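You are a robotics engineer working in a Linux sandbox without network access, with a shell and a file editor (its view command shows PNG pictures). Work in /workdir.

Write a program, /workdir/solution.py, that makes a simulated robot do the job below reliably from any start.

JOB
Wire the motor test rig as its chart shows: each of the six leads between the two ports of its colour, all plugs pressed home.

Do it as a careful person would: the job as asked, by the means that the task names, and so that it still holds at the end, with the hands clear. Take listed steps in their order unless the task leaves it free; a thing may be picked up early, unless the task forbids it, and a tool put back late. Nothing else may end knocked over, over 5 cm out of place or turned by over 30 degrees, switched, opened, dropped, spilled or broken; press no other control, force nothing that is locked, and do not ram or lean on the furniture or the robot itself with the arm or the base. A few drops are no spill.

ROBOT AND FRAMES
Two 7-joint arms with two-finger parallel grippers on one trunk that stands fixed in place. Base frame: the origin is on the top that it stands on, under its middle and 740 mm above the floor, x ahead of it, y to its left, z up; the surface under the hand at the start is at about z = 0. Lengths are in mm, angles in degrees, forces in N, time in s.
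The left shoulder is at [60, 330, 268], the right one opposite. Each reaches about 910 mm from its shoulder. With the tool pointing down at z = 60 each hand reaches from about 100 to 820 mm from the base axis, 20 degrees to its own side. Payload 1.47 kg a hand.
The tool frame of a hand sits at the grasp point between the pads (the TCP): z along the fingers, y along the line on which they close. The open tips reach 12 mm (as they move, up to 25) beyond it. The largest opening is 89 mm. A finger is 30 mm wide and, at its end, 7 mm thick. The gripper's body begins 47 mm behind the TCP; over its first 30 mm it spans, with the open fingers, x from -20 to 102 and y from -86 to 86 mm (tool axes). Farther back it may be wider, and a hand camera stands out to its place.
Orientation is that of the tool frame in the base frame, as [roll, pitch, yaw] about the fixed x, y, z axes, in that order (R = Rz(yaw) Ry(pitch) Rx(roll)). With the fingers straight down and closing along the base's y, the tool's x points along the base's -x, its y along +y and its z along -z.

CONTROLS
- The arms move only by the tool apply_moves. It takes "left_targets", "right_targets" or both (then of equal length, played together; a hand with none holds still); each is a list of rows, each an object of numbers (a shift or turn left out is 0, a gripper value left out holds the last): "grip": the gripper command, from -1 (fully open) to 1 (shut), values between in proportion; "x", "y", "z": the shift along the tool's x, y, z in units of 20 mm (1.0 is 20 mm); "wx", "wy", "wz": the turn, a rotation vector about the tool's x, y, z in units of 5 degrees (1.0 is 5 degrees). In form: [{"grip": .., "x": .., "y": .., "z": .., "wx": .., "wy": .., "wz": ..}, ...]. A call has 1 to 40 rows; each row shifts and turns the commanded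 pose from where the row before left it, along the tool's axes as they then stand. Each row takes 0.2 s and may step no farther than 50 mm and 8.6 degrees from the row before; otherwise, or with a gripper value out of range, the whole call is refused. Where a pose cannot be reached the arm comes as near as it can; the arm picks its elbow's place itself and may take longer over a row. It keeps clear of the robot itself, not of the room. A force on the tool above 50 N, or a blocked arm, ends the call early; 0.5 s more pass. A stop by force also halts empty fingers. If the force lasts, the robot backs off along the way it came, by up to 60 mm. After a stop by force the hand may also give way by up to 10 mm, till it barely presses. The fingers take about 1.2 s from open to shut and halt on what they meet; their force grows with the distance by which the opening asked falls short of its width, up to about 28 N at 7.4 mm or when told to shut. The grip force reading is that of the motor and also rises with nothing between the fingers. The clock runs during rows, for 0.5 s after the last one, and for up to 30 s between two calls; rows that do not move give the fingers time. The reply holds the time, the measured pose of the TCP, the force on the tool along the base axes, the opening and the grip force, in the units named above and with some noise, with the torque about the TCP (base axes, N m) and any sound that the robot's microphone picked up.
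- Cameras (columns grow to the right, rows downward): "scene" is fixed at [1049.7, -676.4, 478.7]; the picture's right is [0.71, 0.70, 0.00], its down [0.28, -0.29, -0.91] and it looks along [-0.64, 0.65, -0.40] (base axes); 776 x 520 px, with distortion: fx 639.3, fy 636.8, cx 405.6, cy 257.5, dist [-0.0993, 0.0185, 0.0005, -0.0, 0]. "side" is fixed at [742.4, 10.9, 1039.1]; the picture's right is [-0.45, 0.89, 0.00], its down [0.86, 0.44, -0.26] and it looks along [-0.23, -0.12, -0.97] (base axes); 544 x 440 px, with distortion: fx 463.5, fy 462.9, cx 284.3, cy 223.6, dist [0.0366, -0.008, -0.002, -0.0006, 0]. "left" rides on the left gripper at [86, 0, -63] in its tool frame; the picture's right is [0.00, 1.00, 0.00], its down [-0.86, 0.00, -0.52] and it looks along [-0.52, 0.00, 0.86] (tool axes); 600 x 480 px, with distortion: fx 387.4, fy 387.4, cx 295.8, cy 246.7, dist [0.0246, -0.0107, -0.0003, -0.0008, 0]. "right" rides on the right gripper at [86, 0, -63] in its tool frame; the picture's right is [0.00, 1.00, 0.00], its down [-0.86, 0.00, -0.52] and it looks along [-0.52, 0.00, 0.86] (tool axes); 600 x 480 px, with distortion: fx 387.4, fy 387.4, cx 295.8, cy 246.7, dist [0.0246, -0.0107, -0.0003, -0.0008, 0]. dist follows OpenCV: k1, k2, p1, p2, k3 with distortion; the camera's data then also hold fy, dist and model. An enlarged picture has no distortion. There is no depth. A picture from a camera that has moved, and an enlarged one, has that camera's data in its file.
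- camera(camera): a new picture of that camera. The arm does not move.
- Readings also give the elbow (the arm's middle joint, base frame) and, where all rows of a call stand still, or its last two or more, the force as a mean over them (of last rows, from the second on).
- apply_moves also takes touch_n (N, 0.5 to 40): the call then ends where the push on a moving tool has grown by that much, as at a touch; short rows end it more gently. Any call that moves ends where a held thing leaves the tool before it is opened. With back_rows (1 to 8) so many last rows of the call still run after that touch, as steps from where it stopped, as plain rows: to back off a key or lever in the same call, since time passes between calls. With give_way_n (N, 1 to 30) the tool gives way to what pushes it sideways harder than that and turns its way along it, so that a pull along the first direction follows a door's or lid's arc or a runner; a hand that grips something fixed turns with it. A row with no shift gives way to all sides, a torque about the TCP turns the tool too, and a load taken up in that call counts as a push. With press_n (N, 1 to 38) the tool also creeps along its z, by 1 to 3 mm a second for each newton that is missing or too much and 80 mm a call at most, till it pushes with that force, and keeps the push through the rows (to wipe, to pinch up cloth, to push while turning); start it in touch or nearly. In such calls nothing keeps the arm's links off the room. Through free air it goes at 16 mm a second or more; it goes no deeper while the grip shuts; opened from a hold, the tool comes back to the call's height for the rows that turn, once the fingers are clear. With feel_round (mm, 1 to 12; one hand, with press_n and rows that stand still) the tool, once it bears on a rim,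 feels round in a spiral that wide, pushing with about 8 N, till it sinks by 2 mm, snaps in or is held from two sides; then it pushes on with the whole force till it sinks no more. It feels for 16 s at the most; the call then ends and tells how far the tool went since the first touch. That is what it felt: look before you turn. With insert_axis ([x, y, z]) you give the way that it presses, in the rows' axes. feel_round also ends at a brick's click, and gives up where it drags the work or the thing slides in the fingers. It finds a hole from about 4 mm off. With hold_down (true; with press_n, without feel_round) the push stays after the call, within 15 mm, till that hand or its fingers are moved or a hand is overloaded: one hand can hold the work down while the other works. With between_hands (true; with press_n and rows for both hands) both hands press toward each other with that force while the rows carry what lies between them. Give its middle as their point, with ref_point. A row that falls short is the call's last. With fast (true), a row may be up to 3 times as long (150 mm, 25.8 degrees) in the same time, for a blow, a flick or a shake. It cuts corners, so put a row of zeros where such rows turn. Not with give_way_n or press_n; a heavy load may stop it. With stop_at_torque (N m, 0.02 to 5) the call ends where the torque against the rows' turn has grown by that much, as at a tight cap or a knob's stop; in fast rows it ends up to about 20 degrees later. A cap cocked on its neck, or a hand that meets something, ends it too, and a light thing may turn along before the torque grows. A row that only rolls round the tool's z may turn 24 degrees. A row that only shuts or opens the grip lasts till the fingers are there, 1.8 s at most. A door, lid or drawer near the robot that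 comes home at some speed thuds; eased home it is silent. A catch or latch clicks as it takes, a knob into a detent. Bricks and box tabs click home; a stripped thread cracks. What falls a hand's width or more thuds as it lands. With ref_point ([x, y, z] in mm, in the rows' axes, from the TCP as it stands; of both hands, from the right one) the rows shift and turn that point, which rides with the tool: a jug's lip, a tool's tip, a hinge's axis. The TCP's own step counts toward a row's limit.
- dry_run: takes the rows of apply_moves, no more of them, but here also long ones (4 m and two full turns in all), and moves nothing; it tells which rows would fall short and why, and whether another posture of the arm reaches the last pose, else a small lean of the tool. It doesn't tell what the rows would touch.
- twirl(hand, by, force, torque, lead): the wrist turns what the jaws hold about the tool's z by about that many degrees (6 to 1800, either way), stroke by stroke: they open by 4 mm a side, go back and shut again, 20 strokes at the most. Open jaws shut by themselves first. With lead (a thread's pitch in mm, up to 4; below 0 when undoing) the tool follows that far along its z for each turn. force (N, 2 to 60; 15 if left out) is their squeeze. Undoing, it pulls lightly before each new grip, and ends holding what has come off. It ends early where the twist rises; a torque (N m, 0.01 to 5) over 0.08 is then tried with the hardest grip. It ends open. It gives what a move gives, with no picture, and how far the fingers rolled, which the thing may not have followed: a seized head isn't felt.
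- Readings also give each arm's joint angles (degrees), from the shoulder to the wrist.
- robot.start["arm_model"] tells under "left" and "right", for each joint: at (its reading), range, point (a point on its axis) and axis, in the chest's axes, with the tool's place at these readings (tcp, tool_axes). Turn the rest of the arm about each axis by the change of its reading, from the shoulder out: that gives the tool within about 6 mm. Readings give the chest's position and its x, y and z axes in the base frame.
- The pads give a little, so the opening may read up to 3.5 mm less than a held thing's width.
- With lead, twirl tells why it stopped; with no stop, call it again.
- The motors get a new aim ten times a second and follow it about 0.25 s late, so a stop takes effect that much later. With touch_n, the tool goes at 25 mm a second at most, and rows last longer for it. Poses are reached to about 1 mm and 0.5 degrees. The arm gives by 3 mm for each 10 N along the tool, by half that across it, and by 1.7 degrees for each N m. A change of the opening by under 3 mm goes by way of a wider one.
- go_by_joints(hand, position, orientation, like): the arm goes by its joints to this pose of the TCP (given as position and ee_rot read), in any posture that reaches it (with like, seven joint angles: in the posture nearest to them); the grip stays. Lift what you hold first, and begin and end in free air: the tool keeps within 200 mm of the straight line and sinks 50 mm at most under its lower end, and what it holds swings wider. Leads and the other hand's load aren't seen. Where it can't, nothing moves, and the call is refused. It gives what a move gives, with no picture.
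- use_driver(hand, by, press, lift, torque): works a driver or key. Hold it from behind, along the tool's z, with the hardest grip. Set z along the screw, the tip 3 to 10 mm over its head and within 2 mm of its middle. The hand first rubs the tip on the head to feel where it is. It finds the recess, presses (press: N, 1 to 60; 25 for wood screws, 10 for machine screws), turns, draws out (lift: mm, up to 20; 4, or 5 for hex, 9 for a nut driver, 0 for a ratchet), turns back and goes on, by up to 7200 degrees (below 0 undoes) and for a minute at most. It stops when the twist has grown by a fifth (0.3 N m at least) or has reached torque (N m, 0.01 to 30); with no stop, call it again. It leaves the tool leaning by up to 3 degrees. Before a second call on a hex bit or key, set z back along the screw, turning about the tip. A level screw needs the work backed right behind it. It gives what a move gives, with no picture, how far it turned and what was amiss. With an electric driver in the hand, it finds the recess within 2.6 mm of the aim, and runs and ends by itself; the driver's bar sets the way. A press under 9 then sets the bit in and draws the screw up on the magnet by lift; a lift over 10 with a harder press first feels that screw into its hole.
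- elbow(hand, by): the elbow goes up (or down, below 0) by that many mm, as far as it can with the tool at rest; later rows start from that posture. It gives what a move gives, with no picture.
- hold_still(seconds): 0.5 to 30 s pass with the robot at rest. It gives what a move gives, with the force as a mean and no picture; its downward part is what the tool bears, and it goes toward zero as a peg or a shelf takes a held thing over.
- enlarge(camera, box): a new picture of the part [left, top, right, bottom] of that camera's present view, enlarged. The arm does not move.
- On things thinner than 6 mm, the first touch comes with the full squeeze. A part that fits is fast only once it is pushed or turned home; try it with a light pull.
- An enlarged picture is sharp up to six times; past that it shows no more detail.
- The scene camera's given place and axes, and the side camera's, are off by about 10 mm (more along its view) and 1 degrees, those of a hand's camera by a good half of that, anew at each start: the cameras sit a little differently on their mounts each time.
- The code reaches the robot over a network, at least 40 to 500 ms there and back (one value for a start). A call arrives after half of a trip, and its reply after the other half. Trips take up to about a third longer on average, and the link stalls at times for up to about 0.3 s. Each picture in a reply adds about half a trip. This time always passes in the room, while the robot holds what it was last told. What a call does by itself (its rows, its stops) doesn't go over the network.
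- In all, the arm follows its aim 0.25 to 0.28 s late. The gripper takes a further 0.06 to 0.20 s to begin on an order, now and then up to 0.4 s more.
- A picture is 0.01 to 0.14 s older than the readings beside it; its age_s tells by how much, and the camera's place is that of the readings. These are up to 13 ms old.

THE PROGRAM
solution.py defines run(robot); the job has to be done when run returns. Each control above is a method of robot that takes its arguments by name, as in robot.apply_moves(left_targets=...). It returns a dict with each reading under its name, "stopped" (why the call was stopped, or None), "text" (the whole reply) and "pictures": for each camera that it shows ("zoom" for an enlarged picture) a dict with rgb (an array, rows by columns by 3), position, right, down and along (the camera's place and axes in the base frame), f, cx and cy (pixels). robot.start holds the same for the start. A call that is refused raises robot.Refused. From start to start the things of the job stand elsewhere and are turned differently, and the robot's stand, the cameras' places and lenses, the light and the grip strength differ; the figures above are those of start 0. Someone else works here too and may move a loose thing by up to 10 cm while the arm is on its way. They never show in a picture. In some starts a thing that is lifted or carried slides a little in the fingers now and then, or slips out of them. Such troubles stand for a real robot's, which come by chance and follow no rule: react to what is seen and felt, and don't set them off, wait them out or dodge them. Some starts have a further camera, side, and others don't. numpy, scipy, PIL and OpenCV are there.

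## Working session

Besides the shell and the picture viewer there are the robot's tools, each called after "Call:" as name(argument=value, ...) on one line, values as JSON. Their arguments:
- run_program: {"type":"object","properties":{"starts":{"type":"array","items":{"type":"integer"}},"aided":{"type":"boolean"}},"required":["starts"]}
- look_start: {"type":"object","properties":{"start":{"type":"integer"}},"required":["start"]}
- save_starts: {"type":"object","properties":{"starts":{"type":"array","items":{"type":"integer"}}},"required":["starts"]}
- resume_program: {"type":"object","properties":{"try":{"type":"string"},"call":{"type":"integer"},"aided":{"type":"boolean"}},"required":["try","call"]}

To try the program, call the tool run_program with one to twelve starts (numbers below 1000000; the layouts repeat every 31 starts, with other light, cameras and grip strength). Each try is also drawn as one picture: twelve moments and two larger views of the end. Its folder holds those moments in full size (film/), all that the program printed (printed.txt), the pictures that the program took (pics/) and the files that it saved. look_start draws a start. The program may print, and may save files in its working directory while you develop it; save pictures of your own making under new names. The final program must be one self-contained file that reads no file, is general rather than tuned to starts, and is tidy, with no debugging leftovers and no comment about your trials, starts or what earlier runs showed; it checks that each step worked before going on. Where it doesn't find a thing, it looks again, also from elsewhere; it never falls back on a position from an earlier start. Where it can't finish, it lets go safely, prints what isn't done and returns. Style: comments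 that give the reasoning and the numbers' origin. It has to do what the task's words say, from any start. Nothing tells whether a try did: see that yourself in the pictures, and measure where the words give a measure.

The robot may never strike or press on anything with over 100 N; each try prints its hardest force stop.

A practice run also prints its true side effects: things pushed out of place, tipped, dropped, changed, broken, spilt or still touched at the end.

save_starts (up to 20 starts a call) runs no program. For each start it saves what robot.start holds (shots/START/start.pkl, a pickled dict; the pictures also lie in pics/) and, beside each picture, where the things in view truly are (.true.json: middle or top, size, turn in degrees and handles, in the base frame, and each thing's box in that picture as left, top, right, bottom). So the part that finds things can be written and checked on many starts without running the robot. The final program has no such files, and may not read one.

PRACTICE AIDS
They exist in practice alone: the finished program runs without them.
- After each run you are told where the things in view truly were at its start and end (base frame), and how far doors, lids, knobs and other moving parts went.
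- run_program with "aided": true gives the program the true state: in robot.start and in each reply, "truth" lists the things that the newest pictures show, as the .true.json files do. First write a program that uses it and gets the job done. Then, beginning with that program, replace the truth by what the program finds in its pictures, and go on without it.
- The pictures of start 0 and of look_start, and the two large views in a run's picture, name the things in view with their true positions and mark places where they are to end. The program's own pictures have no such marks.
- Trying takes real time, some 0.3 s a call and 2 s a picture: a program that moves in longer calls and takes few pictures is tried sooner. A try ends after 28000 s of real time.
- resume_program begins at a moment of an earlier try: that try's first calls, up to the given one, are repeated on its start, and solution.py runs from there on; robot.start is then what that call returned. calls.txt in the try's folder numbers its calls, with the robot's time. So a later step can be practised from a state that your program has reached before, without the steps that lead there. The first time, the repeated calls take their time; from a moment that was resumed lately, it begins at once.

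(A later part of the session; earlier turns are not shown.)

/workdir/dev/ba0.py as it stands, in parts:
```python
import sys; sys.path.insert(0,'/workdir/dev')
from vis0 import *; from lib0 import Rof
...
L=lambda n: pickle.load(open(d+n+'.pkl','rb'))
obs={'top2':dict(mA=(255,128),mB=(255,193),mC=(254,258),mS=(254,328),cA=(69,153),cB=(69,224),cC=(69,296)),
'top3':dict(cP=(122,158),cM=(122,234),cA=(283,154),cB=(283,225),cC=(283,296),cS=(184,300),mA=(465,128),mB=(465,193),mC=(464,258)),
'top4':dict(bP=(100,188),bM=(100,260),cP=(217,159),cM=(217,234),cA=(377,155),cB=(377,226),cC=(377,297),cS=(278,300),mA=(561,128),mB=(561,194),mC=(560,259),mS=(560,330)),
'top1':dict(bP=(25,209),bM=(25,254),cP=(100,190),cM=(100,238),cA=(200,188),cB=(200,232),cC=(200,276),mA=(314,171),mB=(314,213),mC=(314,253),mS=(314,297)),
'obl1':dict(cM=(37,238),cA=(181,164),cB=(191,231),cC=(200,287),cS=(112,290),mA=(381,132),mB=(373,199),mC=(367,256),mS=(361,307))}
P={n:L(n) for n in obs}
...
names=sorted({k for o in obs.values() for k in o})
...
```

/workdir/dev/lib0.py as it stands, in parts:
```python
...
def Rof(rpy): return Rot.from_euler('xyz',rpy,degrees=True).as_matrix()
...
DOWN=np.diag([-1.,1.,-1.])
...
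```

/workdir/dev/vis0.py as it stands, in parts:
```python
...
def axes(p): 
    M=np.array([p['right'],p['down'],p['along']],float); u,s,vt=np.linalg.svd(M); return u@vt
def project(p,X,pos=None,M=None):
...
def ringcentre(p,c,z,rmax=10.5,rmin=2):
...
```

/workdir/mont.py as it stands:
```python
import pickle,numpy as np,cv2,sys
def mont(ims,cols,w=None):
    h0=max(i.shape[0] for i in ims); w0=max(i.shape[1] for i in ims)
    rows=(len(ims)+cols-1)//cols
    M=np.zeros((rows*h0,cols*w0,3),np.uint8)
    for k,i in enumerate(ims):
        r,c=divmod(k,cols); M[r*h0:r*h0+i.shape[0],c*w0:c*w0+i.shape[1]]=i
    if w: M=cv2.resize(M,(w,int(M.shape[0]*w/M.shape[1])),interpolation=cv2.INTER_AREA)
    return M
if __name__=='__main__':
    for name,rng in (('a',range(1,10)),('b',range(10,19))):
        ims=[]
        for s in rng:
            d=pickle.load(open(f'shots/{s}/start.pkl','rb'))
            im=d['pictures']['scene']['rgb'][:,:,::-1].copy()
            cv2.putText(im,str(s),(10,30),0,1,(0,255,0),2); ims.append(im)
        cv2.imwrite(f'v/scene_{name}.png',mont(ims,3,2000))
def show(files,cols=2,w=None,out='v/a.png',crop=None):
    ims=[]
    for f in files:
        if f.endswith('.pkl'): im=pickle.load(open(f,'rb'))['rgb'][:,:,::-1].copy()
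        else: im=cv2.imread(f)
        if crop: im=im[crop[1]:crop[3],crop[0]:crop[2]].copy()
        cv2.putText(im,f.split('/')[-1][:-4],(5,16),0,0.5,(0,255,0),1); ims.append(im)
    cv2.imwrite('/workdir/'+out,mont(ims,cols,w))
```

Call:
run_program(starts=[0], aided=true)

```text
start 0: the program ran to its end; ended at 43 s after 29 calls; force stops 0; side effects: rig red lead a is still touched; picture: runs/004_start0/film.png
truly, at the start (base frame, mm): red lead middle [353.0, -346.0, 4.0]; red plug middle [457.0, -305.0, 6.0], turned -70.0 degrees; red plug middle [250.0, -385.0, 6.0], turned 110.0 degrees; black lead middle [418.0, -403.0, 3.0]; black plug middle [528.0, -403.0, 6.0], turned -90.0 degrees; black plug middle [307.0, -403.0, 6.0], turned 90.0 degrees; blue lead middle [329.0, 216.0, 8.0]; blue plug middle [440.0, 203.0, 6.0], turned -96.0 degrees; blue plug middle [220.0, 227.0, 6.0], turned 84.0 degrees; yellow lead middle [456.0, 290.0, 3.0]; yellow plug middle [566.0, 283.0, 6.0], turned -94.0 degrees; yellow plug middle [346.0, 297.0, 6.0], turned 86.0 degrees; orange lead middle [420.0, 230.0, 3.0]; orange plug middle [531.0, 229.0, 6.0], turned -90.0 degrees; orange plug middle [310.0, 230.0, 6.0], turned 90.0 degrees; sensor lead middle [366.0, -350.0, 3.0]
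truly, at the end (base frame, mm): red lead middle [424.0, -252.0, 201.0]; red plug middle [471.0, -251.0, 279.0], turned -91.0 degrees; red plug middle [415.0, -252.0, 91.0], turned 88.0 degrees; black lead middle [418.0, -403.0, 3.0]; black plug middle [528.0, -403.0, 6.0], turned -90.0 degrees; black plug middle [307.0, -403.0, 6.0], turned 90.0 degrees; blue lead middle [329.0, 216.0, 8.0]; blue plug middle [440.0, 203.0, 6.0], turned -96.0 degrees; blue plug middle [220.0, 227.0, 6.0], turned 84.0 degrees; yellow lead middle [456.0, 290.0, 3.0]; yellow plug middle [566.0, 283.0, 6.0], turned -94.0 degrees; yellow plug middle [346.0, 297.0, 6.0], turned 86.0 degrees; orange lead middle [420.0, 230.0, 3.0]; orange plug middle [531.0, 229.0, 6.0], turned -90.0 degrees; orange plug middle [310.0, 230.0, 6.0], turned 90.0 degrees; sensor lead middle [366.0, -350.0, 3.0]
me': 'red lead', 'centre': [372.0, -253.0, 228.0], 'corners': [[424.0, -251.0, 278.0], [358.0, -242.0, 204.0], [353.0, -254.0, 141.0], [424.0, -251.0, 278.0]], 'top_z': 287.0}
    {'name': 'red plug', 'centre': [438.0, -251.0, 265.0], 'yaw': -89.0, 'tilt': 48, 'foot_top_z': [247.0, 284.0]}
    {'name': 'red plug', 'centre': [353.0, -253.0, 122.0], 'yaw': 88.0, 'tilt': 2, 'foot_top_z': [102.0, 143.0]}
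right t 35.7 -> [ 400 -250  250] err [ 1.   0.9 -0.2] [-0.3  0.3  0.1] F [0.0, -0.2, 0.7] w 12.6 J [5.6, 42.1, 1.7, 74.8, 10.7, 142.8, -168.9] []
    {'name': 'red lead', 'centre': [332.0, -252.0, 224.0], 'corners': [[378.0, -249.0, 262.0], [317.0, -243.0, 202.0], [313.0, -254.0, 139.0], [378.0, -249.0, 262.0]], 'top_z': 280.0}
    {'name': 'red plug', 'centre': [381.0, -249.0, 243.0], 'yaw': -88.0, 'tilt': 12, 'foot_top_z': [222.0, 265.0]}
    {'name': 'red plug', 'centre': [314.0, -254.0, 120.0], 'yaw': 91.0, 'tilt': 3, 'foot_top_z': [99.0, 141.0]}
right t 39.5 -> [ 470 -250  300] err [-1.7 -1.3 -1. ] [-0.  -0.2 -0.3] F [-0.8, -0.3, 0.0] w 12.6 J [3.1, -12.5, 7.1, 118.4, 1.6, 73.8, -170.2] []
39.5
    {'name': 'red plug', 'centre': [471.0, -251.0, 279.0], 'yaw': -91.0, 'tilt': 92, 'foot_top_z': [271.0, 286.0]}
    {'name': 'red plug', 'centre': [388.0, -252.0, 95.0], 'yaw': 88.0, 'tilt': 11, 'foot_top_z': [74.0, 117.0]}
39.5
    {'name': 'red plug', 'centre': [471.0, -251.0, 279.0], 'yaw': -91.0, 'tilt': 92, 'foot_top_z': [271.0, 286.0]}
    {'name': 'red plug', 'centre': [388.0, -252.0, 95.0], 'yaw': 88.0, 'tilt': 11, 'foot_top_z': [74.0, 117.0]}
39.5
    {'name': 'red plug', 'centre': [471.0, -251.0, 279.0], 'yaw': -91.0, 'tilt': 92, 'foot_top_z': [271.0, 286.0]}
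    {'name': 'red plug', 'centre': [388.0, -252.0, 95.0], 'yaw': 88.0, 'tilt': 11, 'foot_top_z': [74.0, 117.0]}
39.5
    {'name': 'red plug', 'centre': [471.0, -251.0, 279.0], 'yaw': -91.0, 'tilt': 92, 'foot_top_z': [271.0, 286.0]}
    {'name': 'red plug', 'centre': [388.0, -252.0, 95.0], 'yaw': 88.0, 'tilt': 11, 'foot_top_z': [74.0, 117.0]}
39.5
    {'name': 'red plug', 'centre': [471.0, -251.0, 279.0], 'yaw': -91.0, 'tilt': 92, 'foot_top_z': [271.0, 286.0]}
    {'name': 'red plug', 'centre': [388.0, -252.0, 95.0], 'yaw': 88.0, 'tilt': 11, 'foot_top_z': [74.0, 117.0]}
39.5
    {'name': 'red plug', 'centre': [471.0, -251.0, 279.0], 'yaw': -91.0, 'tilt': 92, 'foot_top_z': [271.0, 286.0]}
    {'name': 'red plug', 'centre': [388.0, -252.0, 95.0], 'yaw': 88.0, 'tilt': 11, 'foot_top_z': [74.0, 117.0]}
```

```bash
cd /workdir; d=$(ls -d runs/* | tail -1); cut -c1-230 $d/printed.txt; python3 - <<E
from mont import *
show(['$d/'+n+'.pkl' for n in ('held','h0','h1','h2','h3','h4')],3,1800)
E
```

```text
right t 2.5 -> [ 540 -340   45] err [-1.3  1.7  1.8] [-0.  0. -0.] F [0.7, -0.1, -0.7] w 12.2 J [116.0, -42.6, -113.2, 122.6, -52.5, 51.6, -145.3] []
STOP stopped in row 9 (right hand): the force on the tool changed by as much as was asked; the commanded pose now lies on the row's line, as far along as the tool got
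right t 5.3 -> [ 540 -340   10] err [ 0.  -1.3 15.4] [-0.  -0.1 -0. ] F [0.0, -1.2, 0.2] w 12.2 J [117.9, -44.9, -116.5, 122.2, -55.8, 49.8, -143.8] []
right t 6.9 -> [ 540 -340   45] err [0.3 0.6 0.3] [-0.  -0.1 -0. ] F [0.7, -0.3, -0.4] w 22.4 J [116.0, -43.3, -113.3, 122.3, -53.4, 51.7, -144.8] []
STOP stopped in row 9 (right hand): the force on the tool changed by as much as was asked; the commanded pose now lies on the row's line, as far along as the tool got
right t 9.6 -> [ 540 -340   10] err [ 1.2 -0.1 15.2] [-0.  -0.1 -0. ] F [-0.8, -0.7, 0.9] w 22.4 J [117.9, -45.4, -116.1, 122.0, -56.2, 50.3, -143.4] []
right t 11.2 -> [ 540 -340   60] err [-0.7  0.7  0.4] [-0.1  0.2  0. ] F [0.1, -0.3, 0.1] w 26.5 J [114.1, -42.6, -110.4, 122.1, -51.8, 54.0, -145.7] []
right t 12.7 -> [ 455 -306   60] err [ 0.2 -1.3 -0.4] [-0.2 -0.2 -0. ] F [-0.5, -1.3, 0.3] w 26.5 J [99.1, -38.4, -96.9, 140.0, -54.3, 49.7, -157.6] []
right t 13.8 -> [ 455 -306   27] err [-1.   0.6 -0.6] [ 0.3  0.4 -0.2] F [-0.3, -0.1, -0.3] w 26.5 J [105.6, -40.3, -105.5, 139.6, -59.0, 46.3, -154.8] []
right t 15.3 grip 1 12.6 28.1 None
right t 17.8 -> [ 400 -306  200] err [0. 0. 3.] [-0.  -0.   0.3] F [-0.4, 0.4, 0.1] w 12.6 J [71.4, -47.2, -56.7, 141.4, -39.7, 73.8, -161.8] []
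right t 19.5 -> [ 470 -250  300] err [ 1.9  0.7 -2.2] [-0.1  0.1 -0.1] F [0.6, 0.5, 0.0] w 12.6 J [84.7, -27.9, -60.5, 116.3, -24.5, 79.5, -147.8] []
[-1.0, 0.1, 0.1]
    {'name': 'red lead', 'centre': [404.0, -251.0, 210.0], 'corners': [[456.0, -249.0, 278.0], [391.0, -241.0, 179.0], [380.0, -252.0, 122.0], [456.0, -249.0, 278.0]], 'top_z': 278.0}
    {'name': 'red plug', 'centre': [474.0, -249.0, 278.0], 'yaw': -90.0, 'tilt': 90, 'foot_top_z': [271.0, 284.0]}
    {'name': 'red plug', 'centre': [378.0, -251.0, 103.0], 'yaw': 85.0, 'tilt': 4, 'foot_top_z': [82.0, 124.0]}
right t 24.2 -> [ 520 -250  300] err [-0.5 -0.2 -0.7] [-0.  -0.1 -0.3] F [0.6, 0.4, 0.0] w 12.6 J [60.2, -37.8, -44.6, 144.9, -71.8, 35.3, -116.2] []
    {'name': 'red lead', 'centre': [485.0, -252.0, 189.0], 'corners': [[523.0, -250.0, 274.0], [456.0, -252.0, 106.0], [455.0, -252.0, 101.0], [523.0, -250.0, 274.0]], 'top_z': 274.0}
    {'name': 'red plug', 'centre': [536.0, -250.0, 287.0], 'yaw': -93.0, 'tilt': 135, 'foot_top_z': [268.0, 306.0]}
    {'name': 'red plug', 'centre': [450.0, -252.0, 83.0], 'yaw': 86.0, 'tilt': 14, 'foot_top_z': [62.0, 105.0]}
right t 26.9 -> [ 560 -250  300] err [-0.2 -1.2  0. ] [ 0.3 -0.   0.1] F [-0.4, -0.3, 0.4] w 12.6 J [69.4, -31.0, -56.5, 154.3, -161.3, 55.0, -37.2] []
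    {'name': 'red lead', 'centre': [598.0, -253.0, 193.0], 'corners': [[618.0, -255.0, 102.0], [605.0, -242.0, 164.0], [580.0, -251.0, 284.0], [590.0, -262.0, 222.0]], 'top_z': 284.0}
    {'name': 'red plug', 'centre': [580.0, -251.0, 303.0], 'yaw': -93.0, 'tilt': 180, 'foot_top_z': [282.0, 323.0]}
    {'name': 'red plug', 'centre': [624.0, -254.0, 84.0], 'yaw': 87.0, 'tilt': 17, 'foot_top_z': [63.0, 106.0]}
right t 30.9 -> [ 470 -250  300] err [ 0.4  1.2 -0.2] [-0.3  0.2  0.2] F [0.0, 0.0, 0.3] w 12.6 J [77.8, -23.4, -56.2, 116.6, -19.9, 78.1, -151.9] []
right t 33.2 -> [ 450 -250  280] err [-0.2 -0.9  1.7] [ 0.4 -0.2 -0.1] F [0.7, -1.3, -0.2] w 12.6 J [18.3, 23.8, -14.1, 80.5, 9.4, 121.1, -175.5] []
    {'name': 'red lead', 'centre': [372.0, -253.0, 228.0], 'corners': [[424.0, -251.0, 278.0], [358.0, -242.0, 204.0], [353.0, -254.0, 141.0], [424.0, -251.0, 278.0]], 'top_z': 287.0}
    {'name': 'red plug', 'centre': [438.0, -251.0, 265.0], 'yaw': -89.0, 'tilt': 48, 'foot_top_z': [247.0, 284.0]}
    {'name': 'red plug', 'centre': [353.0, -253.0, 122.0], 'yaw': 88.0, 'tilt': 2, 'foot_top_z': [102.0, 143.0]}
right t 35.7 -> [ 400 -250  250] err [ 1.   0.9 -0.2] [-0.3  0.3  0.1] F [0.0, -0.2, 0.7] w 12.6 J [5.6, 42.1, 1.7, 74.8, 10.7, 142.8, -168.9] []
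    {'name': 'red lead', 'centre': [332.0, -252.0, 224.0], 'corners': [[378.0, -249.0, 262.0], [317.0, -243.0, 202.0], [313.0, -254.0, 139.0], [378.0, -249.0, 262.0]], 'top_z': 280.0}
    {'name': 'red plug', 'centre': [381.0, -249.0, 243.0], 'yaw': -88.0, 'tilt': 12, 'foot_top_z': [222.0, 265.0]}
    {'name': 'red plug', 'centre': [314.0, -254.0, 120.0], 'yaw': 91.0, 'tilt': 3, 'foot_top_z': [99.0, 141.0]}
right t 39.5 -> [ 470 -250  300] err [-1.7 -1.3 -1. ] [-0.  -0.2 -0.3] F [-0.8, -0.3, 0.0] w 12.6 J [3.1, -12.5, 7.1, 118.4, 1.6, 73.8, -170.2] []
39.5
    {'name': 'red plug', 'centre': [471.0, -251.0, 279.0], 'yaw': -91.0, 'tilt': 92, 'foot_top_z': [271.0, 286.0]}
    {'name': 'red plug', 'centre': [388.0, -252.0, 95.0], 'yaw': 88.0, 'tilt': 11, 'foot_top_z': [74.0, 117.0]}
39.5
    {'name': 'red plug', 'centre': [471.0, -251.0, 279.0], 'yaw': -91.0, 'tilt': 92, 'foot_top_z': [271.0, 286.0]}
    {'name': 'red plug', 'centre': [388.0, -252.0, 95.0], 'yaw': 88.0, 'tilt': 11, 'foot_top_z': [74.0, 117.0]}
39.5
    {'name': 'red plug', 'centre': [471.0, -251.0, 279.0], 'yaw': -91.0, 'tilt': 92, 'foot_top_z': [271.0, 286.0]}
    {'name': 'red plug', 'centre': [388.0, -252.0, 95.0], 'yaw': 88.0, 'tilt': 11, 'foot_top_z': [74.0, 117.0]}
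39.5
    {'name': 'red plug', 'centre': [471.0, -251.0, 279.0], 'yaw': -91.0, 'tilt': 92, 'foot_top_z': [271.0, 286.0]}
    {'name': 'red plug', 'centre': [388.0, -252.0, 95.0], 'yaw': 88.0, 'tilt': 11, 'foot_top_z': [74.0, 117.0]}
39.5
    {'name': 'red plug', 'centre': [471.0, -251.0, 279.0], 'yaw': -91.0, 'tilt': 92, 'foot_top_z': [271.0, 286.0]}
    {'name': 'red plug', 'centre': [388.0, -252.0, 95.0], 'yaw': 88.0, 'tilt': 11, 'foot_top_z': [74.0, 117.0]}
39.5
    {'name': 'red plug', 'centre': [471.0, -251.0, 279.0], 'yaw': -91.0, 'tilt': 92, 'foot_top_z': [271.0, 286.0]}
    {'name': 'red plug', 'centre': [388.0, -252.0, 95.0], 'yaw': 88.0, 'tilt': 11, 'foot_top_z': [74.0, 117.0]}
```

View /workdir/v/a.png

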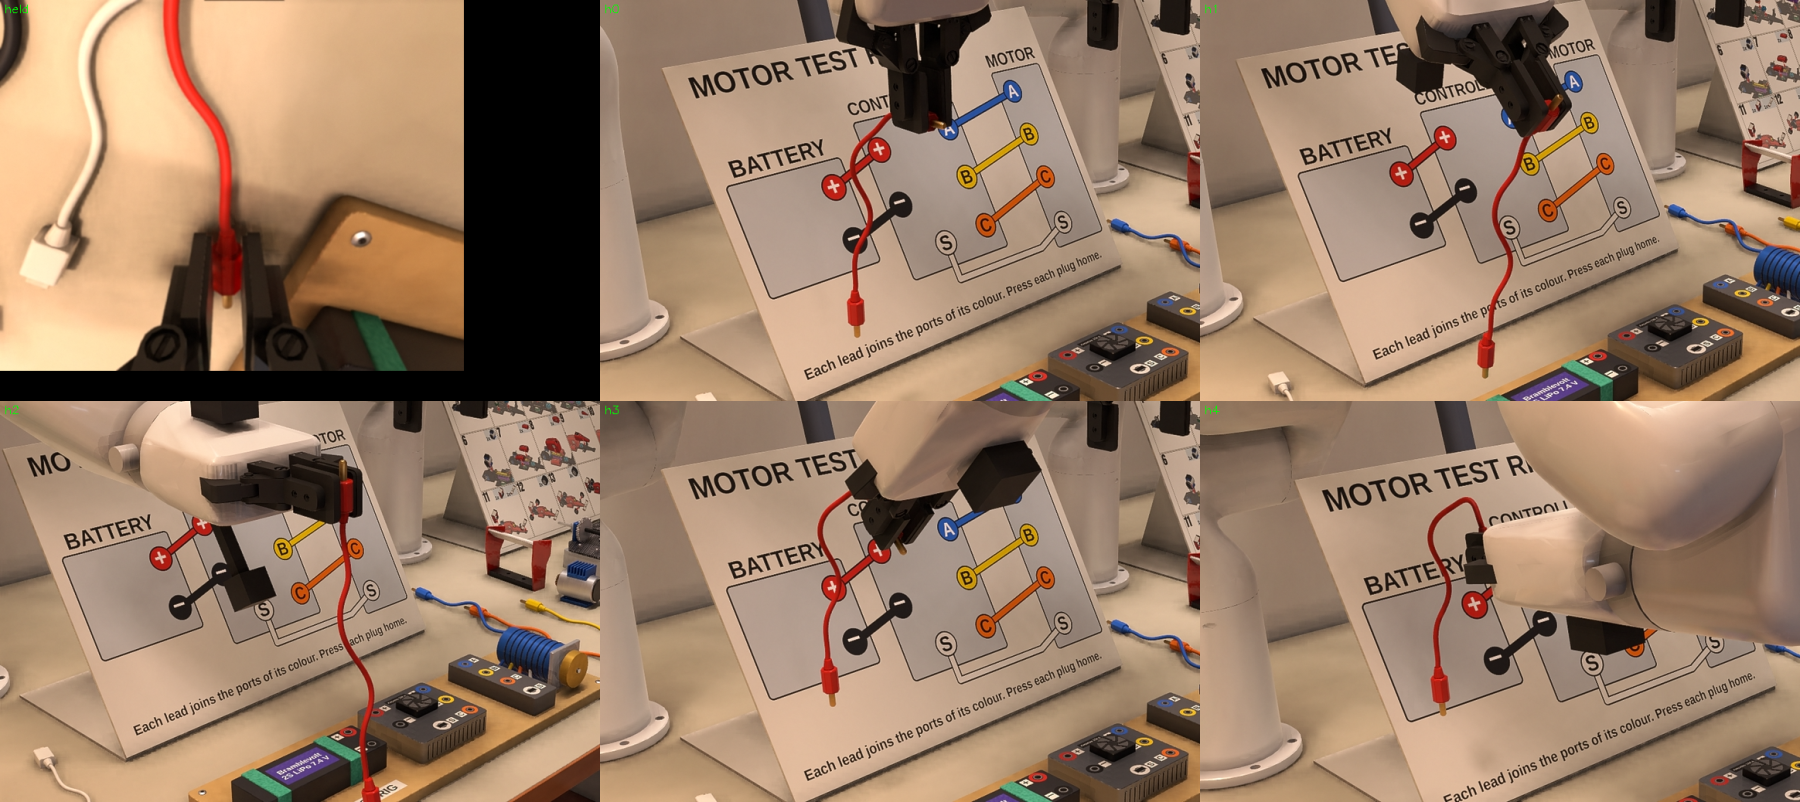

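```bash
cd /workdir; cat > dev/lib1.py <<'E'
import numpy as np, pickle, math
from scipy.spatial.transform import Rotation as Rot
from lib0 import Rof,Rax,DOWN
from vis0 import *
EZ=np.array([0,0,1.])
def lean(az,th):
    e=np.array([math.cos(math.radians(az)),math.sin(math.radians(az)),0]); s,c=math.sin(math.radians(th)),math.cos(math.radians(th))
    z=-s*e-c*EZ; x=c*e-s*EZ
    return np.stack([x,np.cross(z,x),z],1)
def rv(R): return np.degrees(Rot.from_matrix(R).as_rotvec())
class Bot:
    def __init__(s,robot):
        s.r=robot; s.last=robot.start; s.cmd={h:s.pose(h) for h in('left','right')}; s.truth=robot.start.get('truth')
    def pose(s,h): return np.array(s.last[h+'_position'],float),Rof(s.last[h+'_ee_rot'])
    def call(s,name,**k):
        r=getattr(s.r,name)(**k)
        if 'left_position' in r: s.last=r
        if r.get('truth'): s.truth=r['truth']
        return r
    def rows(s,h,p1,R1,fr):
        p0,R0=s.cmd[h]; w=Rot.from_matrix(R0.T@R1).as_rotvec(); out=[]; R=R0
        for d in np.diff(np.r_[0,fr]):
            t=R.T@(p1-p0)*d/20; a=np.degrees(w)*d/5
            out.append({k:float(v) for k,v in zip(('x','y','z','wx','wy','wz'),np.r_[t,a])}); R=R@Rot.from_rotvec(w*d).as_matrix()
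        return out
    def move(s,goals,step=40,turn=8,grip=None,smooth=False,n=1,quiet=False,**k):
        G={h:(np.array(g[0],float),s.cmd[h][1] if g[1] is None else g[1]) for h,g in goals.items()}
        for h,(p,R) in G.items():
            f=1.6 if smooth else 1
            n=max(n,math.ceil(f*np.linalg.norm(p-s.cmd[h][0])/step),math.ceil(f*np.linalg.norm(rv(s.cmd[h][1].T@R))/turn))
        fr=np.arange(1,n+1)/n
        if smooth: fr=(1-np.cos(np.pi*fr))/2
        rows={h:s.rows(h,p,R,fr) for h,(p,R) in G.items()}
        for h,g in (grip or {}).items(): rows[h][0]['grip']=g
        for i in range(0,n,40):
            r=s.call('apply_moves',**{h+'_targets':v[i:i+40] for h,v in rows.items()},**k)
            if r['stopped']: print('STOP',r['stopped'][:300]);break
        for h,(p,R) in G.items():
            p1,R1=s.pose(h)
            s.cmd[h]=(p1,R1) if r['stopped'] or 'press_n' in k else (p,R)
            if not quiet: print(h[0],'t',r['time'],np.round(p,1),'err',np.round(p1-p,1),rv(R1@R.T).round(1),'F',r[h+'_force'],'w',r[h+'_gripper_width'],'J',np.round(r[h+'_joint angles']).astype(int),r.get('sound',''))
        return r
    def go(s,h,p,R=None,grip=None,**k): return s.move({h:(p,R)},grip=None if grip is None else {h:grip},**k)
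    def grip(s,h,g):
        r=s.call('apply_moves',**{h+'_targets':[dict(grip=g)]})
        print(h[0],'t',r['time'],'grip',g,r[h+'_gripper_width'],r[h+'_grip_force'],r['stopped'])
        return r
    def pic(s,cam,name=None,box=None):
        r=s.call('camera',camera=cam) if box is None else s.call('enlarge',camera=cam,box=[float(v) for v in box])
        p=dict(list(r['pictures'].values())[0]); p['state']={k:v for k,v in s.last.items() if k not in('pictures','text')}; p['truth']=r.get('truth'); p['text']=r['text']
        if name: pickle.dump(p,open(name+'.pkl','wb'))
        return p
    def campose(s,cam):
        p=dict(s.r.start['pictures'][cam]) if cam in s.r.start.get('pictures',{}) else dict(pickle.load(open('/workdir/shots/0/start.pkl','rb'))['pictures'][cam])
        if cam in('left','right'):
            t,R=s.pose(cam); p['position']=t+R@[86,0,-63.]; p['right']=R[:,1]; p['down']=R@[-.8557,0,-.5175]; p['along']=R@[-.5175,0,.8557]
        return p
    def zoom(s,cam,name,c,half):
        p=s.campose(cam); uv=project(p,c); h=half*p['f']/((c-p['position'])@p['along'])
        return s.pic(cam,name,[uv[0]-h*1.25,uv[1]-h,uv[0]+h*1.25,uv[1]+h])
    def plugs(s,col): return [t for t in s.truth if t['name']==col+' plug']
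    def tr(s,col): print('    ',[(t['centre'],t['yaw'],t['tilt']) for t in s.plugs(col)])
TH=28
def grip_point(x0=6,proud=3.5,th=TH):
    d=np.array([math.sin(math.radians(th)),0,math.cos(math.radians(th))])
    return np.array([x0,0,25.3])+d*((15-x0)*d[0]+proud)
E
cat > solution.py <<'E'
import sys; sys.path.insert(0,'/workdir/dev')
from lib1 import *
def run(robot):
    b=Bot(robot)
    b.move({'left':([450,200,300],lean(270,0)),'right':([450,-280,300],lean(90,0))})
    b.move({'left':([450,200,300],lean(0,0)),'right':([450,-280,300],lean(0,0))})
    b.move({'left':([480,200,250],lean(45,TH)),'right':([455,-306,70],lean(20,0))},grip={'left':0.2,'right':0.4})
    for i in range(3):
        b.call('hold_still',seconds=0.5); print(b.last['right_position'],b.last['right_ee_rot'])
    for d in ([0.5,0,0],[0.5,0,0],[0,0.5,0],[-1,0,0],[0,0,-1],[0,0,0]):
        b.go('right',b.cmd['right'][0]+d)
    b.go('right',[455,-306,27])
    b.grip('right',1)
    b.go('right',[400,-306,230],smooth=True)
    b.go('right',[480,-150,350],lean(-60,0),smooth=True)
    for i in range(10):
        p=b.pic('scene'); print(p['text'][:40].replace('\n',' '),end=''); b.tr('red')
    b.call('hold_still',seconds=3)
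    for i in range(4):
        p=b.pic('scene'); b.tr('red')
    c=np.array(min(b.plugs('red'),key=lambda t:t['centre'][2])['centre'])
    R=lean(45,TH); face=c-[0,0,8.5]; p=face-R@grip_point(); e=np.array([.707,.707,0])
    b.go('left',p+e*70,R)
    b.pic('left','pre'); b.tr('red'); b.pic('right','preR')
    b.go('left',p+e*30,R)
    b.pic('left','pre2'); b.tr('red')
    b.go('left',p,R,step=15)
    b.pic('left','pre3'); b.tr('red')
    b.grip('left',1)
    b.pic('left','got'); b.tr('red'); b.zoom('scene','gotS',c+[0,0,80],160)
    b.grip('right',0.3)
    b.go('right',b.cmd['right'][0]+[0,0,50])
    b.move({'left':([470,40,330],lean(60,0)),'right':([500,-220,250],lean(-45,TH))},smooth=True,grip={'right':0.2})
    b.call('hold_still',seconds=5)
    b.pic('right','pre4'); b.tr('red'); b.zoom('scene','pre4S',np.array([450,0,250.]),160); b.tr('red')
E
```

```text
(no output)
```

Call:
run_program(starts=[0], aided=true)

```text
start 0: the program ran to its end; ended at 66 s after 47 calls; force stops 0; side effects: rig red lead b is still touched; picture: runs/005_start0/film.png
truly, at the start (base frame, mm): red lead middle [353.0, -346.0, 4.0]; red plug middle [457.0, -305.0, 6.0], turned -70.0 degrees; red plug middle [250.0, -385.0, 6.0], turned 110.0 degrees; black lead middle [418.0, -403.0, 3.0]; black plug middle [528.0, -403.0, 6.0], turned -90.0 degrees; black plug middle [307.0, -403.0, 6.0], turned 90.0 degrees; blue lead middle [329.0, 216.0, 8.0]; blue plug middle [440.0, 203.0, 6.0], turned -96.0 degrees; blue plug middle [220.0, 227.0, 6.0], turned 84.0 degrees; yellow lead middle [456.0, 290.0, 3.0]; yellow plug middle [566.0, 283.0, 6.0], turned -94.0 degrees; yellow plug middle [346.0, 297.0, 6.0], turned 86.0 degrees; orange lead middle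 [420.0, 230.0, 3.0]; orange plug middle [531.0, 229.0, 6.0], turned -90.0 degrees; orange plug middle [310.0, 230.0, 6.0], turned 90.0 degrees; sensor lead middle [366.0, -350.0, 3.0]
truly, at the end (base frame, mm): red lead middle [486.0, -6.0, 281.0]; red plug middle [500.0, -23.0, 177.0], turned -172.0 degrees; red plug middle [473.0, 44.0, 303.0], turned 38.0 degrees; black lead middle [418.0, -403.0, 3.0]; black plug middle [528.0, -403.0, 6.0], turned -90.0 degrees; black plug middle [307.0, -403.0, 6.0], turned 90.0 degrees; blue lead middle [329.0, 216.0, 8.0]; blue plug middle [440.0, 203.0, 6.0], turned -96.0 degrees; blue plug middle [220.0, 227.0, 6.0], turned 84.0 degrees; yellow lead middle [456.0, 290.0, 3.0]; yellow plug middle [566.0, 283.0, 6.0], turned -94.0 degrees; yellow plug middle [346.0, 297.0, 6.0], turned 86.0 degrees; orange lead middle [420.0, 230.0, 3.0]; orange plug middle [531.0, 229.0, 6.0], turned -90.0 degrees; orange plug middle [310.0, 230.0, 6.0], turned 90.0 degrees; sensor lead middle [367.0, -350.0, 3.0]
350.] err [-0.6 -1.2 -1.6] [-0.1 -0.1  0.1] F [0.3, -0.3, 0.2] w 12.2 J [ 35  -4 -11 102  -1  82  84] 
taken     [([480.0, -152.0, 328.0], -150.0, 90), ([436.0, -66.0, 154.0], 25.0, 6)]
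taken     [([480.0, -152.0, 328.0], -150.0, 90), ([434.0, -69.0, 154.0], 25.0, 5)]
taken     [([480.0, -152.0, 328.0], -150.0, 90), ([433.0, -71.0, 153.0], 26.0, 4)]
taken     [([480.0, -152.0, 328.0], -150.0, 90), ([433.0, -71.0, 153.0], 26.0, 4)]
taken     [([480.0, -152.0, 328.0], -150.0, 90), ([433.0, -71.0, 153.0], 26.0, 4)]
taken     [([480.0, -152.0, 328.0], -150.0, 90), ([433.0, -71.0, 153.0], 26.0, 4)]
taken     [([480.0, -152.0, 328.0], -150.0, 90), ([433.0, -71.0, 153.0], 26.0, 4)]
taken     [([480.0, -152.0, 328.0], -150.0, 90), ([433.0, -71.0, 153.0], 26.0, 4)]
taken     [([480.0, -152.0, 328.0], -150.0, 90), ([433.0, -71.0, 153.0], 26.0, 4)]
taken     [([480.0, -152.0, 328.0], -150.0, 90), ([433.0, -71.0, 153.0], 26.0, 4)]
     [([480.0, -152.0, 328.0], -150.0, 90), ([433.0, -71.0, 153.0], 26.0, 4)]
     [([480.0, -152.0, 328.0], -150.0, 90), ([433.0, -71.0, 153.0], 26.0, 4)]
     [([480.0, -152.0, 328.0], -150.0, 90), ([433.0, -71.0, 153.0], 26.0, 4)]
     [([480.0, -152.0, 328.0], -150.0, 90), ([433.0, -71.0, 153.0], 26.0, 4)]
l t 44.3 [487.1 -16.9 177.4] err [1.4 1.  1.6] [-0.1  0.   0. ] F [-0.2, 0.5, -0.3] w 35.9 J [17 24 14 96 23 69 65] 
     [([480.0, -152.0, 328.0], -150.0, 90), ([433.0, -72.0, 153.0], 26.0, 4)]
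l t 46.8 [458.9 -45.1 177.4] err [1.4 0.7 2.5] [-0.1  0.  -0.1] F [0.4, -0.7, 0.3] w 35.9 J [ 20  22  15 100  24  66  68] 
     [([480.0, -152.0, 328.0], -150.0, 90), ([433.0, -72.0, 153.0], 26.0, 4)]
l t 48.7 [437.7 -66.3 177.4] err [0.8 0.7 1. ] [-0.1  0.  -0.1] F [-0.5, -0.1, 0.1] w 35.9 J [ 22  21  16 102  25  64  70] 
     [([480.0, -152.0, 328.0], -150.0, 90), ([433.0, -72.0, 153.0], 26.0, 4)]
l t 52.0 grip 1 13.0 27.9 None
     [([480.0, -152.0, 328.0], -150.0, 90), ([432.0, -72.0, 152.0], 26.0, 3)]
r t 54.7 grip 0.3 31.2 0.0 None
r t 56.0 [ 480. -150.  400.] err [-0.2 -0.7 -0.5] [-0.1  0.   0.1] F [0.0, 0.3, 0.4] w 31.2 J [ 34  -2 -11  92  -1  91  83] 
l t 58.5 [470.  40. 330.] err [0.6 0.2 0.7] [ 0.2 -0.1 -0.1] F [-0.5, 0.6, 0.3] w 13.0 J [25  5 11 95 -1 81 96] 
r t 58.5 [ 500. -220.  250.] err [ 0.8  0.8 -0.1] [-0.1 -0.2  0.2] F [0.3, 0.0, -0.3] w 35.1 J [ 22  11 -20 101  23  89  41] 
     [([500.0, -23.0, 177.0], -172.0, 5), ([473.0, 44.0, 303.0], 38.0, 31)]
     [([500.0, -23.0, 177.0], -172.0, 5), ([473.0, 44.0, 303.0], 38.0, 31)]
```

```bash
cd /workdir; d=$(ls -d runs/* | tail -1); cut -c1-200 $d/printed.txt | head -48; tail -1 $d/calls.txt; python3 - <<E
from mont import *
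show(['$d/'+n+'.pkl' for n in ('pre','pre3','got','gotS','pre4','pre4S')],3,1800)
E
```

```text
l t 3.1 [450. 200. 300.] err [-1.9  0.6 -0.5] [-0.3  0.  -0.2] F [-0.1, 0.0, -0.1] w 88.5 J [ 17 -14   1 119   1  74 -72] 
r t 3.1 [ 450. -280.  300.] err [ 0.3  0.3 -0.7] [-0.1  0.1 -0. ] F [-0.1, 0.1, -0.4] w 88.6 J [ 55 -23 -40 122 -15  76 -69] 
l t 6.5 [450. 200. 300.] err [-0.4 -0.3  0.3] [-0.1 -0.1  0.2] F [0.4, 0.4, -0.3] w 88.5 J [  8 -14  10 119   2  74  16] 
r t 6.5 [ 450. -280.  300.] err [-0.1  0.2  0.1] [ 0.1  0.1 -0.3] F [-0.5, -0.3, 0.0] w 88.6 J [ 39 -19 -27 122  -9  75  15] 
l t 8.8 [480. 200. 250.] err [ 1.  -0.1  1.6] [-0.1  0.   0.1] F [0.5, -0.4, -0.7] w 35.9 J [  1   7   4 106  21  86  46] 
r t 8.8 [ 455. -306.   70.] err [ 0.5 -1.7 -0.4] [-0.1 -0.   0. ] F [-0.3, 0.6, 0.1] w 27.0 J [ 41   3 -38 144   4  34 -19] 
[455.2, -307.6, 69.4] [179.9, -0.1, 20.0]
[455.2, -307.6, 69.4] [179.9, -0.1, 20.0]
[455.2, -307.6, 69.4] [179.9, -0.1, 20.0]
r t 14.1 [ 455.5 -306.    70. ] err [-0.3 -1.6 -0.6] [-0.1 -0.1 -0. ] F [0.6, 0.3, 0.2] w 27.0 J [ 41   3 -38 144   3  34 -19] 
r t 15.2 [ 456. -306.   70.] err [ 0.  -0.7 -0.8] [-0.1 -0.1 -0. ] F [-0.1, -0.5, 0.4] w 27.0 J [ 41   3 -38 144   4  34 -19] 
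r t 16.3 [ 456.  -305.5   70. ] err [ 0.6 -0.8 -0.7] [-0.1 -0.1 -0. ] F [-0.2, 0.3, -0.1] w 27.0 J [ 41   4 -38 144   4  34 -19] 
r t 17.4 [ 455.  -305.5   70. ] err [ 0.2 -0.6 -0.6] [-0.1 -0.1 -0. ] F [-0.7, -0.8, -0.4] w 27.0 J [ 41   3 -38 144   3  34 -19] 
r t 18.5 [ 455.  -305.5   69. ] err [ 0.2 -0.6  0.3] [-0.1 -0.1 -0. ] F [0.0, 0.2, 0.3] w 27.0 J [ 41   3 -38 144   4  34 -19] 
r t 19.6 [ 455.  -305.5   69. ] err [ 0.2 -0.6  0.3] [-0.1 -0.1 -0. ] F [0.3, 0.4, -0.7] w 27.0 J [ 41   3 -38 144   4  34 -19] 
r t 20.9 [ 455. -306.   27.] err [ 0.6 -0.4 -0.9] [-0.1 -0.   0. ] F [-0.3, 0.7, -0.2] w 27.0 J [ 39  12 -33 144  15  26 -27] 
r t 22.6 grip 1 12.2 27.8 None
r t 25.3 [ 400. -306.  230.] err [ 0.2  0.3 -0.5] [-0.1 -0.1 -0. ] F [-0.2, 0.1, 0.1] w 12.2 J [ 38 -30 -30 140 -16  66  -2] 
r t 29.4 [ 480. -150.  350.] err [-0.6 -1.2 -1.6] [-0.1 -0.1  0.1] F [0.3, -0.3, 0.2] w 12.2 J [ 35  -4 -11 102  -1  82  84] 
taken     [([480.0, -152.0, 328.0], -150.0, 90), ([436.0, -66.0, 154.0], 25.0, 6)]
taken     [([480.0, -152.0, 328.0], -150.0, 90), ([434.0, -69.0, 154.0], 25.0, 5)]
taken     [([480.0, -152.0, 328.0], -150.0, 90), ([433.0, -71.0, 153.0], 26.0, 4)]
taken     [([480.0, -152.0, 328.0], -150.0, 90), ([433.0, -71.0, 153.0], 26.0, 4)]
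taken     [([480.0, -152.0, 328.0], -150.0, 90), ([433.0, -71.0, 153.0], 26.0, 4)]
taken     [([480.0, -152.0, 328.0], -150.0, 90), ([433.0, -71.0, 153.0], 26.0, 4)]
taken     [([480.0, -152.0, 328.0], -150.0, 90), ([433.0, -71.0, 153.0], 26.0, 4)]
taken     [([480.0, -152.0, 328.0], -150.0, 90), ([433.0, -71.0, 153.0], 26.0, 4)]
taken     [([480.0, -152.0, 328.0], -150.0, 90), ([433.0, -71.0, 153.0], 26.0, 4)]
taken     [([480.0, -152.0, 328.0], -150.0, 90), ([433.0, -71.0, 153.0], 26.0, 4)]
     [([480.0, -152.0, 328.0], -150.0, 90), ([433.0, -71.0, 153.0], 26.0, 4)]
     [([480.0, -152.0, 328.0], -150.0, 90), ([433.0, -71.0, 153.0], 26.0, 4)]
     [([480.0, -152.0, 328.0], -150.0, 90), ([433.0, -71.0, 153.0], 26.0, 4)]
     [([480.0, -152.0, 328.0], -150.0, 90), ([433.0, -71.0, 153.0], 26.0, 4)]
l t 44.3 [487.1 -16.9 177.4] err [1.4 1.  1.6] [-0.1  0.   0. ] F [-0.2, 0.5, -0.3] w 35.9 J [17 24 14 96 23 69 65] 
     [([480.0, -152.0, 328.0], -150.0, 90), ([433.0, -72.0, 153.0], 26.0, 4)]
l t 46.8 [458.9 -45.1 177.4] err [1.4 0.7 2.5] [-0.1  0.  -0.1] F [0.4, -0.7, 0.3] w 35.9 J [ 20  22  15 100  24  66  68] 
     [([480.0, -152.0, 328.0], -150.0, 90), ([433.0, -72.0, 153.0], 26.0, 4)]
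l t 48.7 [437.7 -66.3 177.4] err [0.8 0.7 1. ] [-0.1  0.  -0.1] F [-0.5, -0.1, 0.1] w 35.9 J [ 22  21  16 102  25  64  70] 
     [([480.0, -152.0, 328.0], -150.0, 90), ([433.0, -72.0, 153.0], 26.0, 4)]
l t 52.0 grip 1 13.0 27.9 None
     [([480.0, -152.0, 328.0], -150.0, 90), ([432.0, -72.0, 152.0], 26.0, 3)]
r t 54.7 grip 0.3 31.2 0.0 None
r t 56.0 [ 480. -150.  400.] err [-0.2 -0.7 -0.5] [-0.1  0.   0.1] F [0.0, 0.3, 0.4] w 31.2 J [ 34  -2 -11  92  -1  91  83] 
l t 58.5 [470.  40. 330.] err [0.6 0.2 0.7] [ 0.2 -0.1 -0.1] F [-0.5, 0.6, 0.3] w 13.0 J [25  5 11 95 -1 81 96] 
r t 58.5 [ 500. -220.  250.] err [ 0.8  0.8 -0.1] [-0.1 -0.2  0.2] F [0.3, 0.0, -0.3] w 35.1 J [ 22  11 -20 101  23  89  41] 
     [([500.0, -23.0, 177.0], -172.0, 5), ([473.0, 44.0, 303.0], 38.0, 31)]
     [([500.0, -23.0, 177.0], -172.0, 5), ([473.0, 44.0, 303.0], 38.0, 31)]
47 65.4 s enlarge
```

View /workdir/v/a.png

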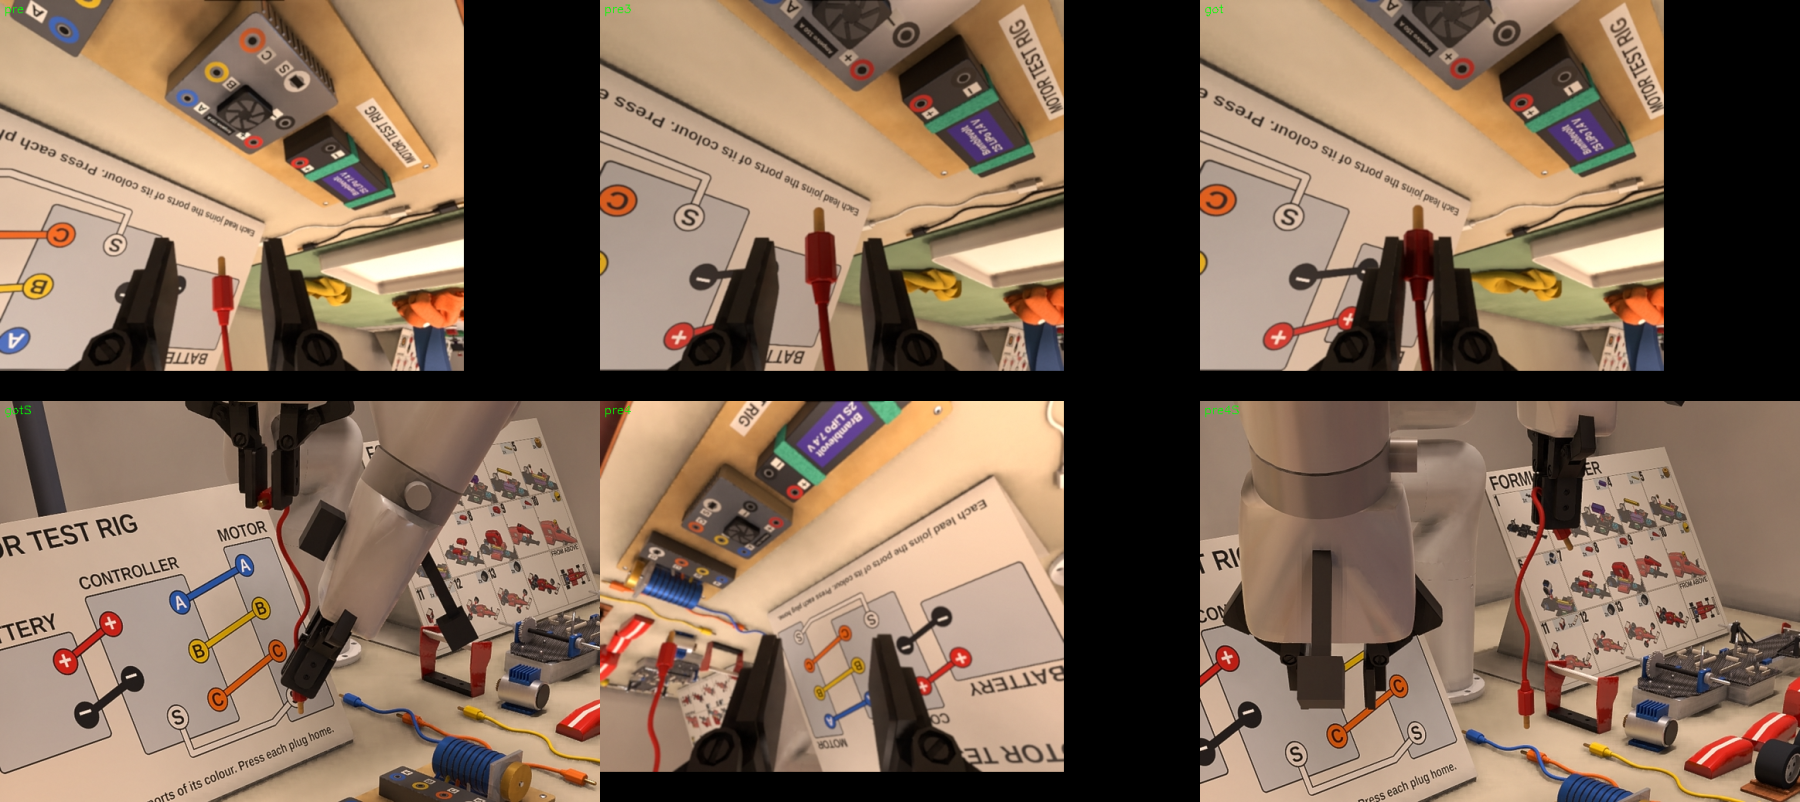

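```bash
cd /workdir; cat >> dev/ba0.py <<'E'
print('---- with turned views')
X=s.x[6:].reshape(-1,3)+[0,10,0]; v0=s.x[:6].copy(); v0[0]+=10
def fix(p,v):
    q=dict(p); M=axes(p); q['position']=p['position']+M.T@v[:3]; q['right'],q['down'],q['along']=Rot.from_rotvec(v[3:6]).as_matrix()@M; return q
d='runs/005_start0/'
for n,ks in (('pre',['cA','cB','cC','cS','cP','cM','mA','bP']),('pre2',['cA','cB','cP','cM','bP']),('pre3',['cP','cM','bP'])):
    P[n]=L(n); q=fix(P[n],v0); obs[n]={}
    for k in ks:
        x=X[names.index(k)]; c=ringcentre(q,x,x[2],rmax=8.7); print(n,k,(c-x).round(2)); obs[n][k]=project(q,c)
s=least_squares(res,np.r_[v0,X.ravel()],loss='soft_l1',f_scale=0.5)
print(s.x[:3],np.degrees(s.x[3:6]),np.std(s.fun),np.abs(s.fun).max())
for k,x in zip(names,s.x[6:].reshape(-1,3)): print(k,x.round(2))
cov=np.linalg.inv(s.jac.T@s.jac)*np.var(s.fun); print(np.sqrt(np.diag(cov))[:9].round(3))
E
python3 dev/ba0.py | sed -n '/----/,$p'
```

```text
---- with turned views
pre cA [-0.13 -0.36  0.  ]
pre cB [-0.1  -0.33  0.  ]
pre cC [-0.2  -0.36  0.  ]
pre cS [-0.38 -0.51  0.  ]
pre cP [-0.15 -0.39  0.  ]
pre cM [-0.18 -0.47  0.  ]
pre mA [-0.22 -0.3   0.  ]
pre bP [-0.03 -0.16  0.  ]
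pre2 cA [-0.27 -0.15  0.  ]
pre2 cB [-1.54 -1.29  0.  ]
pre2 cP [-0.34 -0.17  0.  ]
pre2 cM [-0.38 -0.17  0.  ]
pre2 bP [-0.23  0.03  0.  ]
pre3 cP [-0.29 -0.41  0.  ]
pre3 cM [-0.32 -0.46  0.  ]
pre3 bP [-0.18 -0.29  0.  ]
[ 4.18423116 -2.41752211 -8.60602891] [-0.05667971  0.01732742  0.25763806] 0.35384510196922575 3.8697340693107947
bM [ 492.43 -138.43   36.14]
bP [ 462.37 -138.11   36.47]
cA [447.45 -21.93  33.64]
cB [477.4  -21.99  33.7 ]
cC [507.53 -22.    33.53]
cM [481.47 -89.99  33.51]
cP [449.39 -90.06  33.46]
cS [509.61 -64.08  33.37]
mA [435.44  55.99  31.61]
mB [463.43  55.99  31.58]
mC [491.41  56.    31.63]
mS [521.38  55.98  31.75]
[1.000e-01 1.290e-01 1.550e-01 1.000e-03 0.000e+00 1.000e-03 1.730e-01
 8.570e-01 1.517e+00]
```

```bash
cd /workdir; cat > solution.py <<'E'
import sys; sys.path.insert(0,'/workdir/dev')
from lib1 import *
def near(b,col,p): return min(b.plugs(col),key=lambda t:np.linalg.norm(np.array(t['centre'])-p))
def pindir(t):
    return Rax([0,0,1],t['yaw'])@Rax([1,0,0],t['tilt'])@np.array([0,0,-1.])
def precise(b,h,p,R):
    b.go(h,p,R,quiet=True)
    for i in range(2):
        e=p-b.pose(h)[0]
        if np.linalg.norm(e)<0.4: break
        b.go(h,b.cmd[h][0]+e,quiet=True)
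    print('   precise',(b.pose(h)[0]-p).round(1))
def run(robot):
    b=Bot(robot)
    c=np.array([500,-23,177.]); R=lean(-45,TH); face=c-[0,0,8.5]; p=face-R@grip_point(); e=np.array([.707,-.707,0])
    b.go('right',p+e*60,R); b.zoom('right','t1',c,30); b.tr('red')
    precise(b,'right',p,R); b.zoom('right','t2',c,30); b.tr('red')
    b.grip('right',1); b.zoom('right','t3',c,30); b.tr('red')
    RL=lean(45,TH); RR=lean(-45,TH); g=grip_point()
    fl=np.array([460,-60,120.]); fr=np.array([460,-150,120.])
    b.move({'left':(fl-RL@g,RL),'right':(fr-RR@g,RR)},smooth=True)
    b.pic('left','bothL'); b.pic('right','bothR'); b.zoom('scene','bothS',(fl+fr)/2,130)
    for h in('left','right'):
        for n,f in(('l',fl),('r',fr)): b.zoom(h,f'z{h}{n}',f,25)
    off={}
    for h,f in(('left',fl),('right',fr)):
        t=near(b,'red',f); d=pindir(t); T,R=b.pose(h); off[h]=R.T@(np.array(t['centre'])+20.5*d-T); print(h,t,d.round(3),'tip in tool',off[h].round(1),'dir',(R.T@d).round(3),'nominal',g+12*R.T@-EZ)
        off[h][1]=0
    port=np.array([449.4,-90.06,33.5])
    b.move({'left':(port+[0,0,15]-RL@off['left'],RL),'right':(np.array([462,-170,90.])-RR@g,RR)},smooth=True)
    precise(b,'left',port+[0,0,3]-RL@off['left'],RL)
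    b.zoom('left','i0',port,25); b.zoom('right','i0r',port,25)
    for i in range(14):
        r=b.go('left',b.cmd['left'][0]-[0,0,1.5],quiet=True); T,R=b.pose('left')
        r2=b.call('hold_still',seconds=0.5)
        print(i,'tip',(T+R@off['left']-port).round(1),'F',r['left_force'],r2['left_force'],r['left_ft_torque'],[l for l in r['text'].split('\n') if 'sound' in l or 'click' in l])
        if r2['left_force'][2]>25: break
    b.zoom('left','i1',port,25); b.zoom('right','i1r',port,25); b.tr('red')
    for i in range(4):
        r=b.go('left',b.cmd['left'][0]+[0,0,1.5],quiet=True); T,R=b.pose('left')
        print(i,'tip',(T+R@off['left']-port).round(1),'F',r['left_force'])
E
```

```text
(no output)
```

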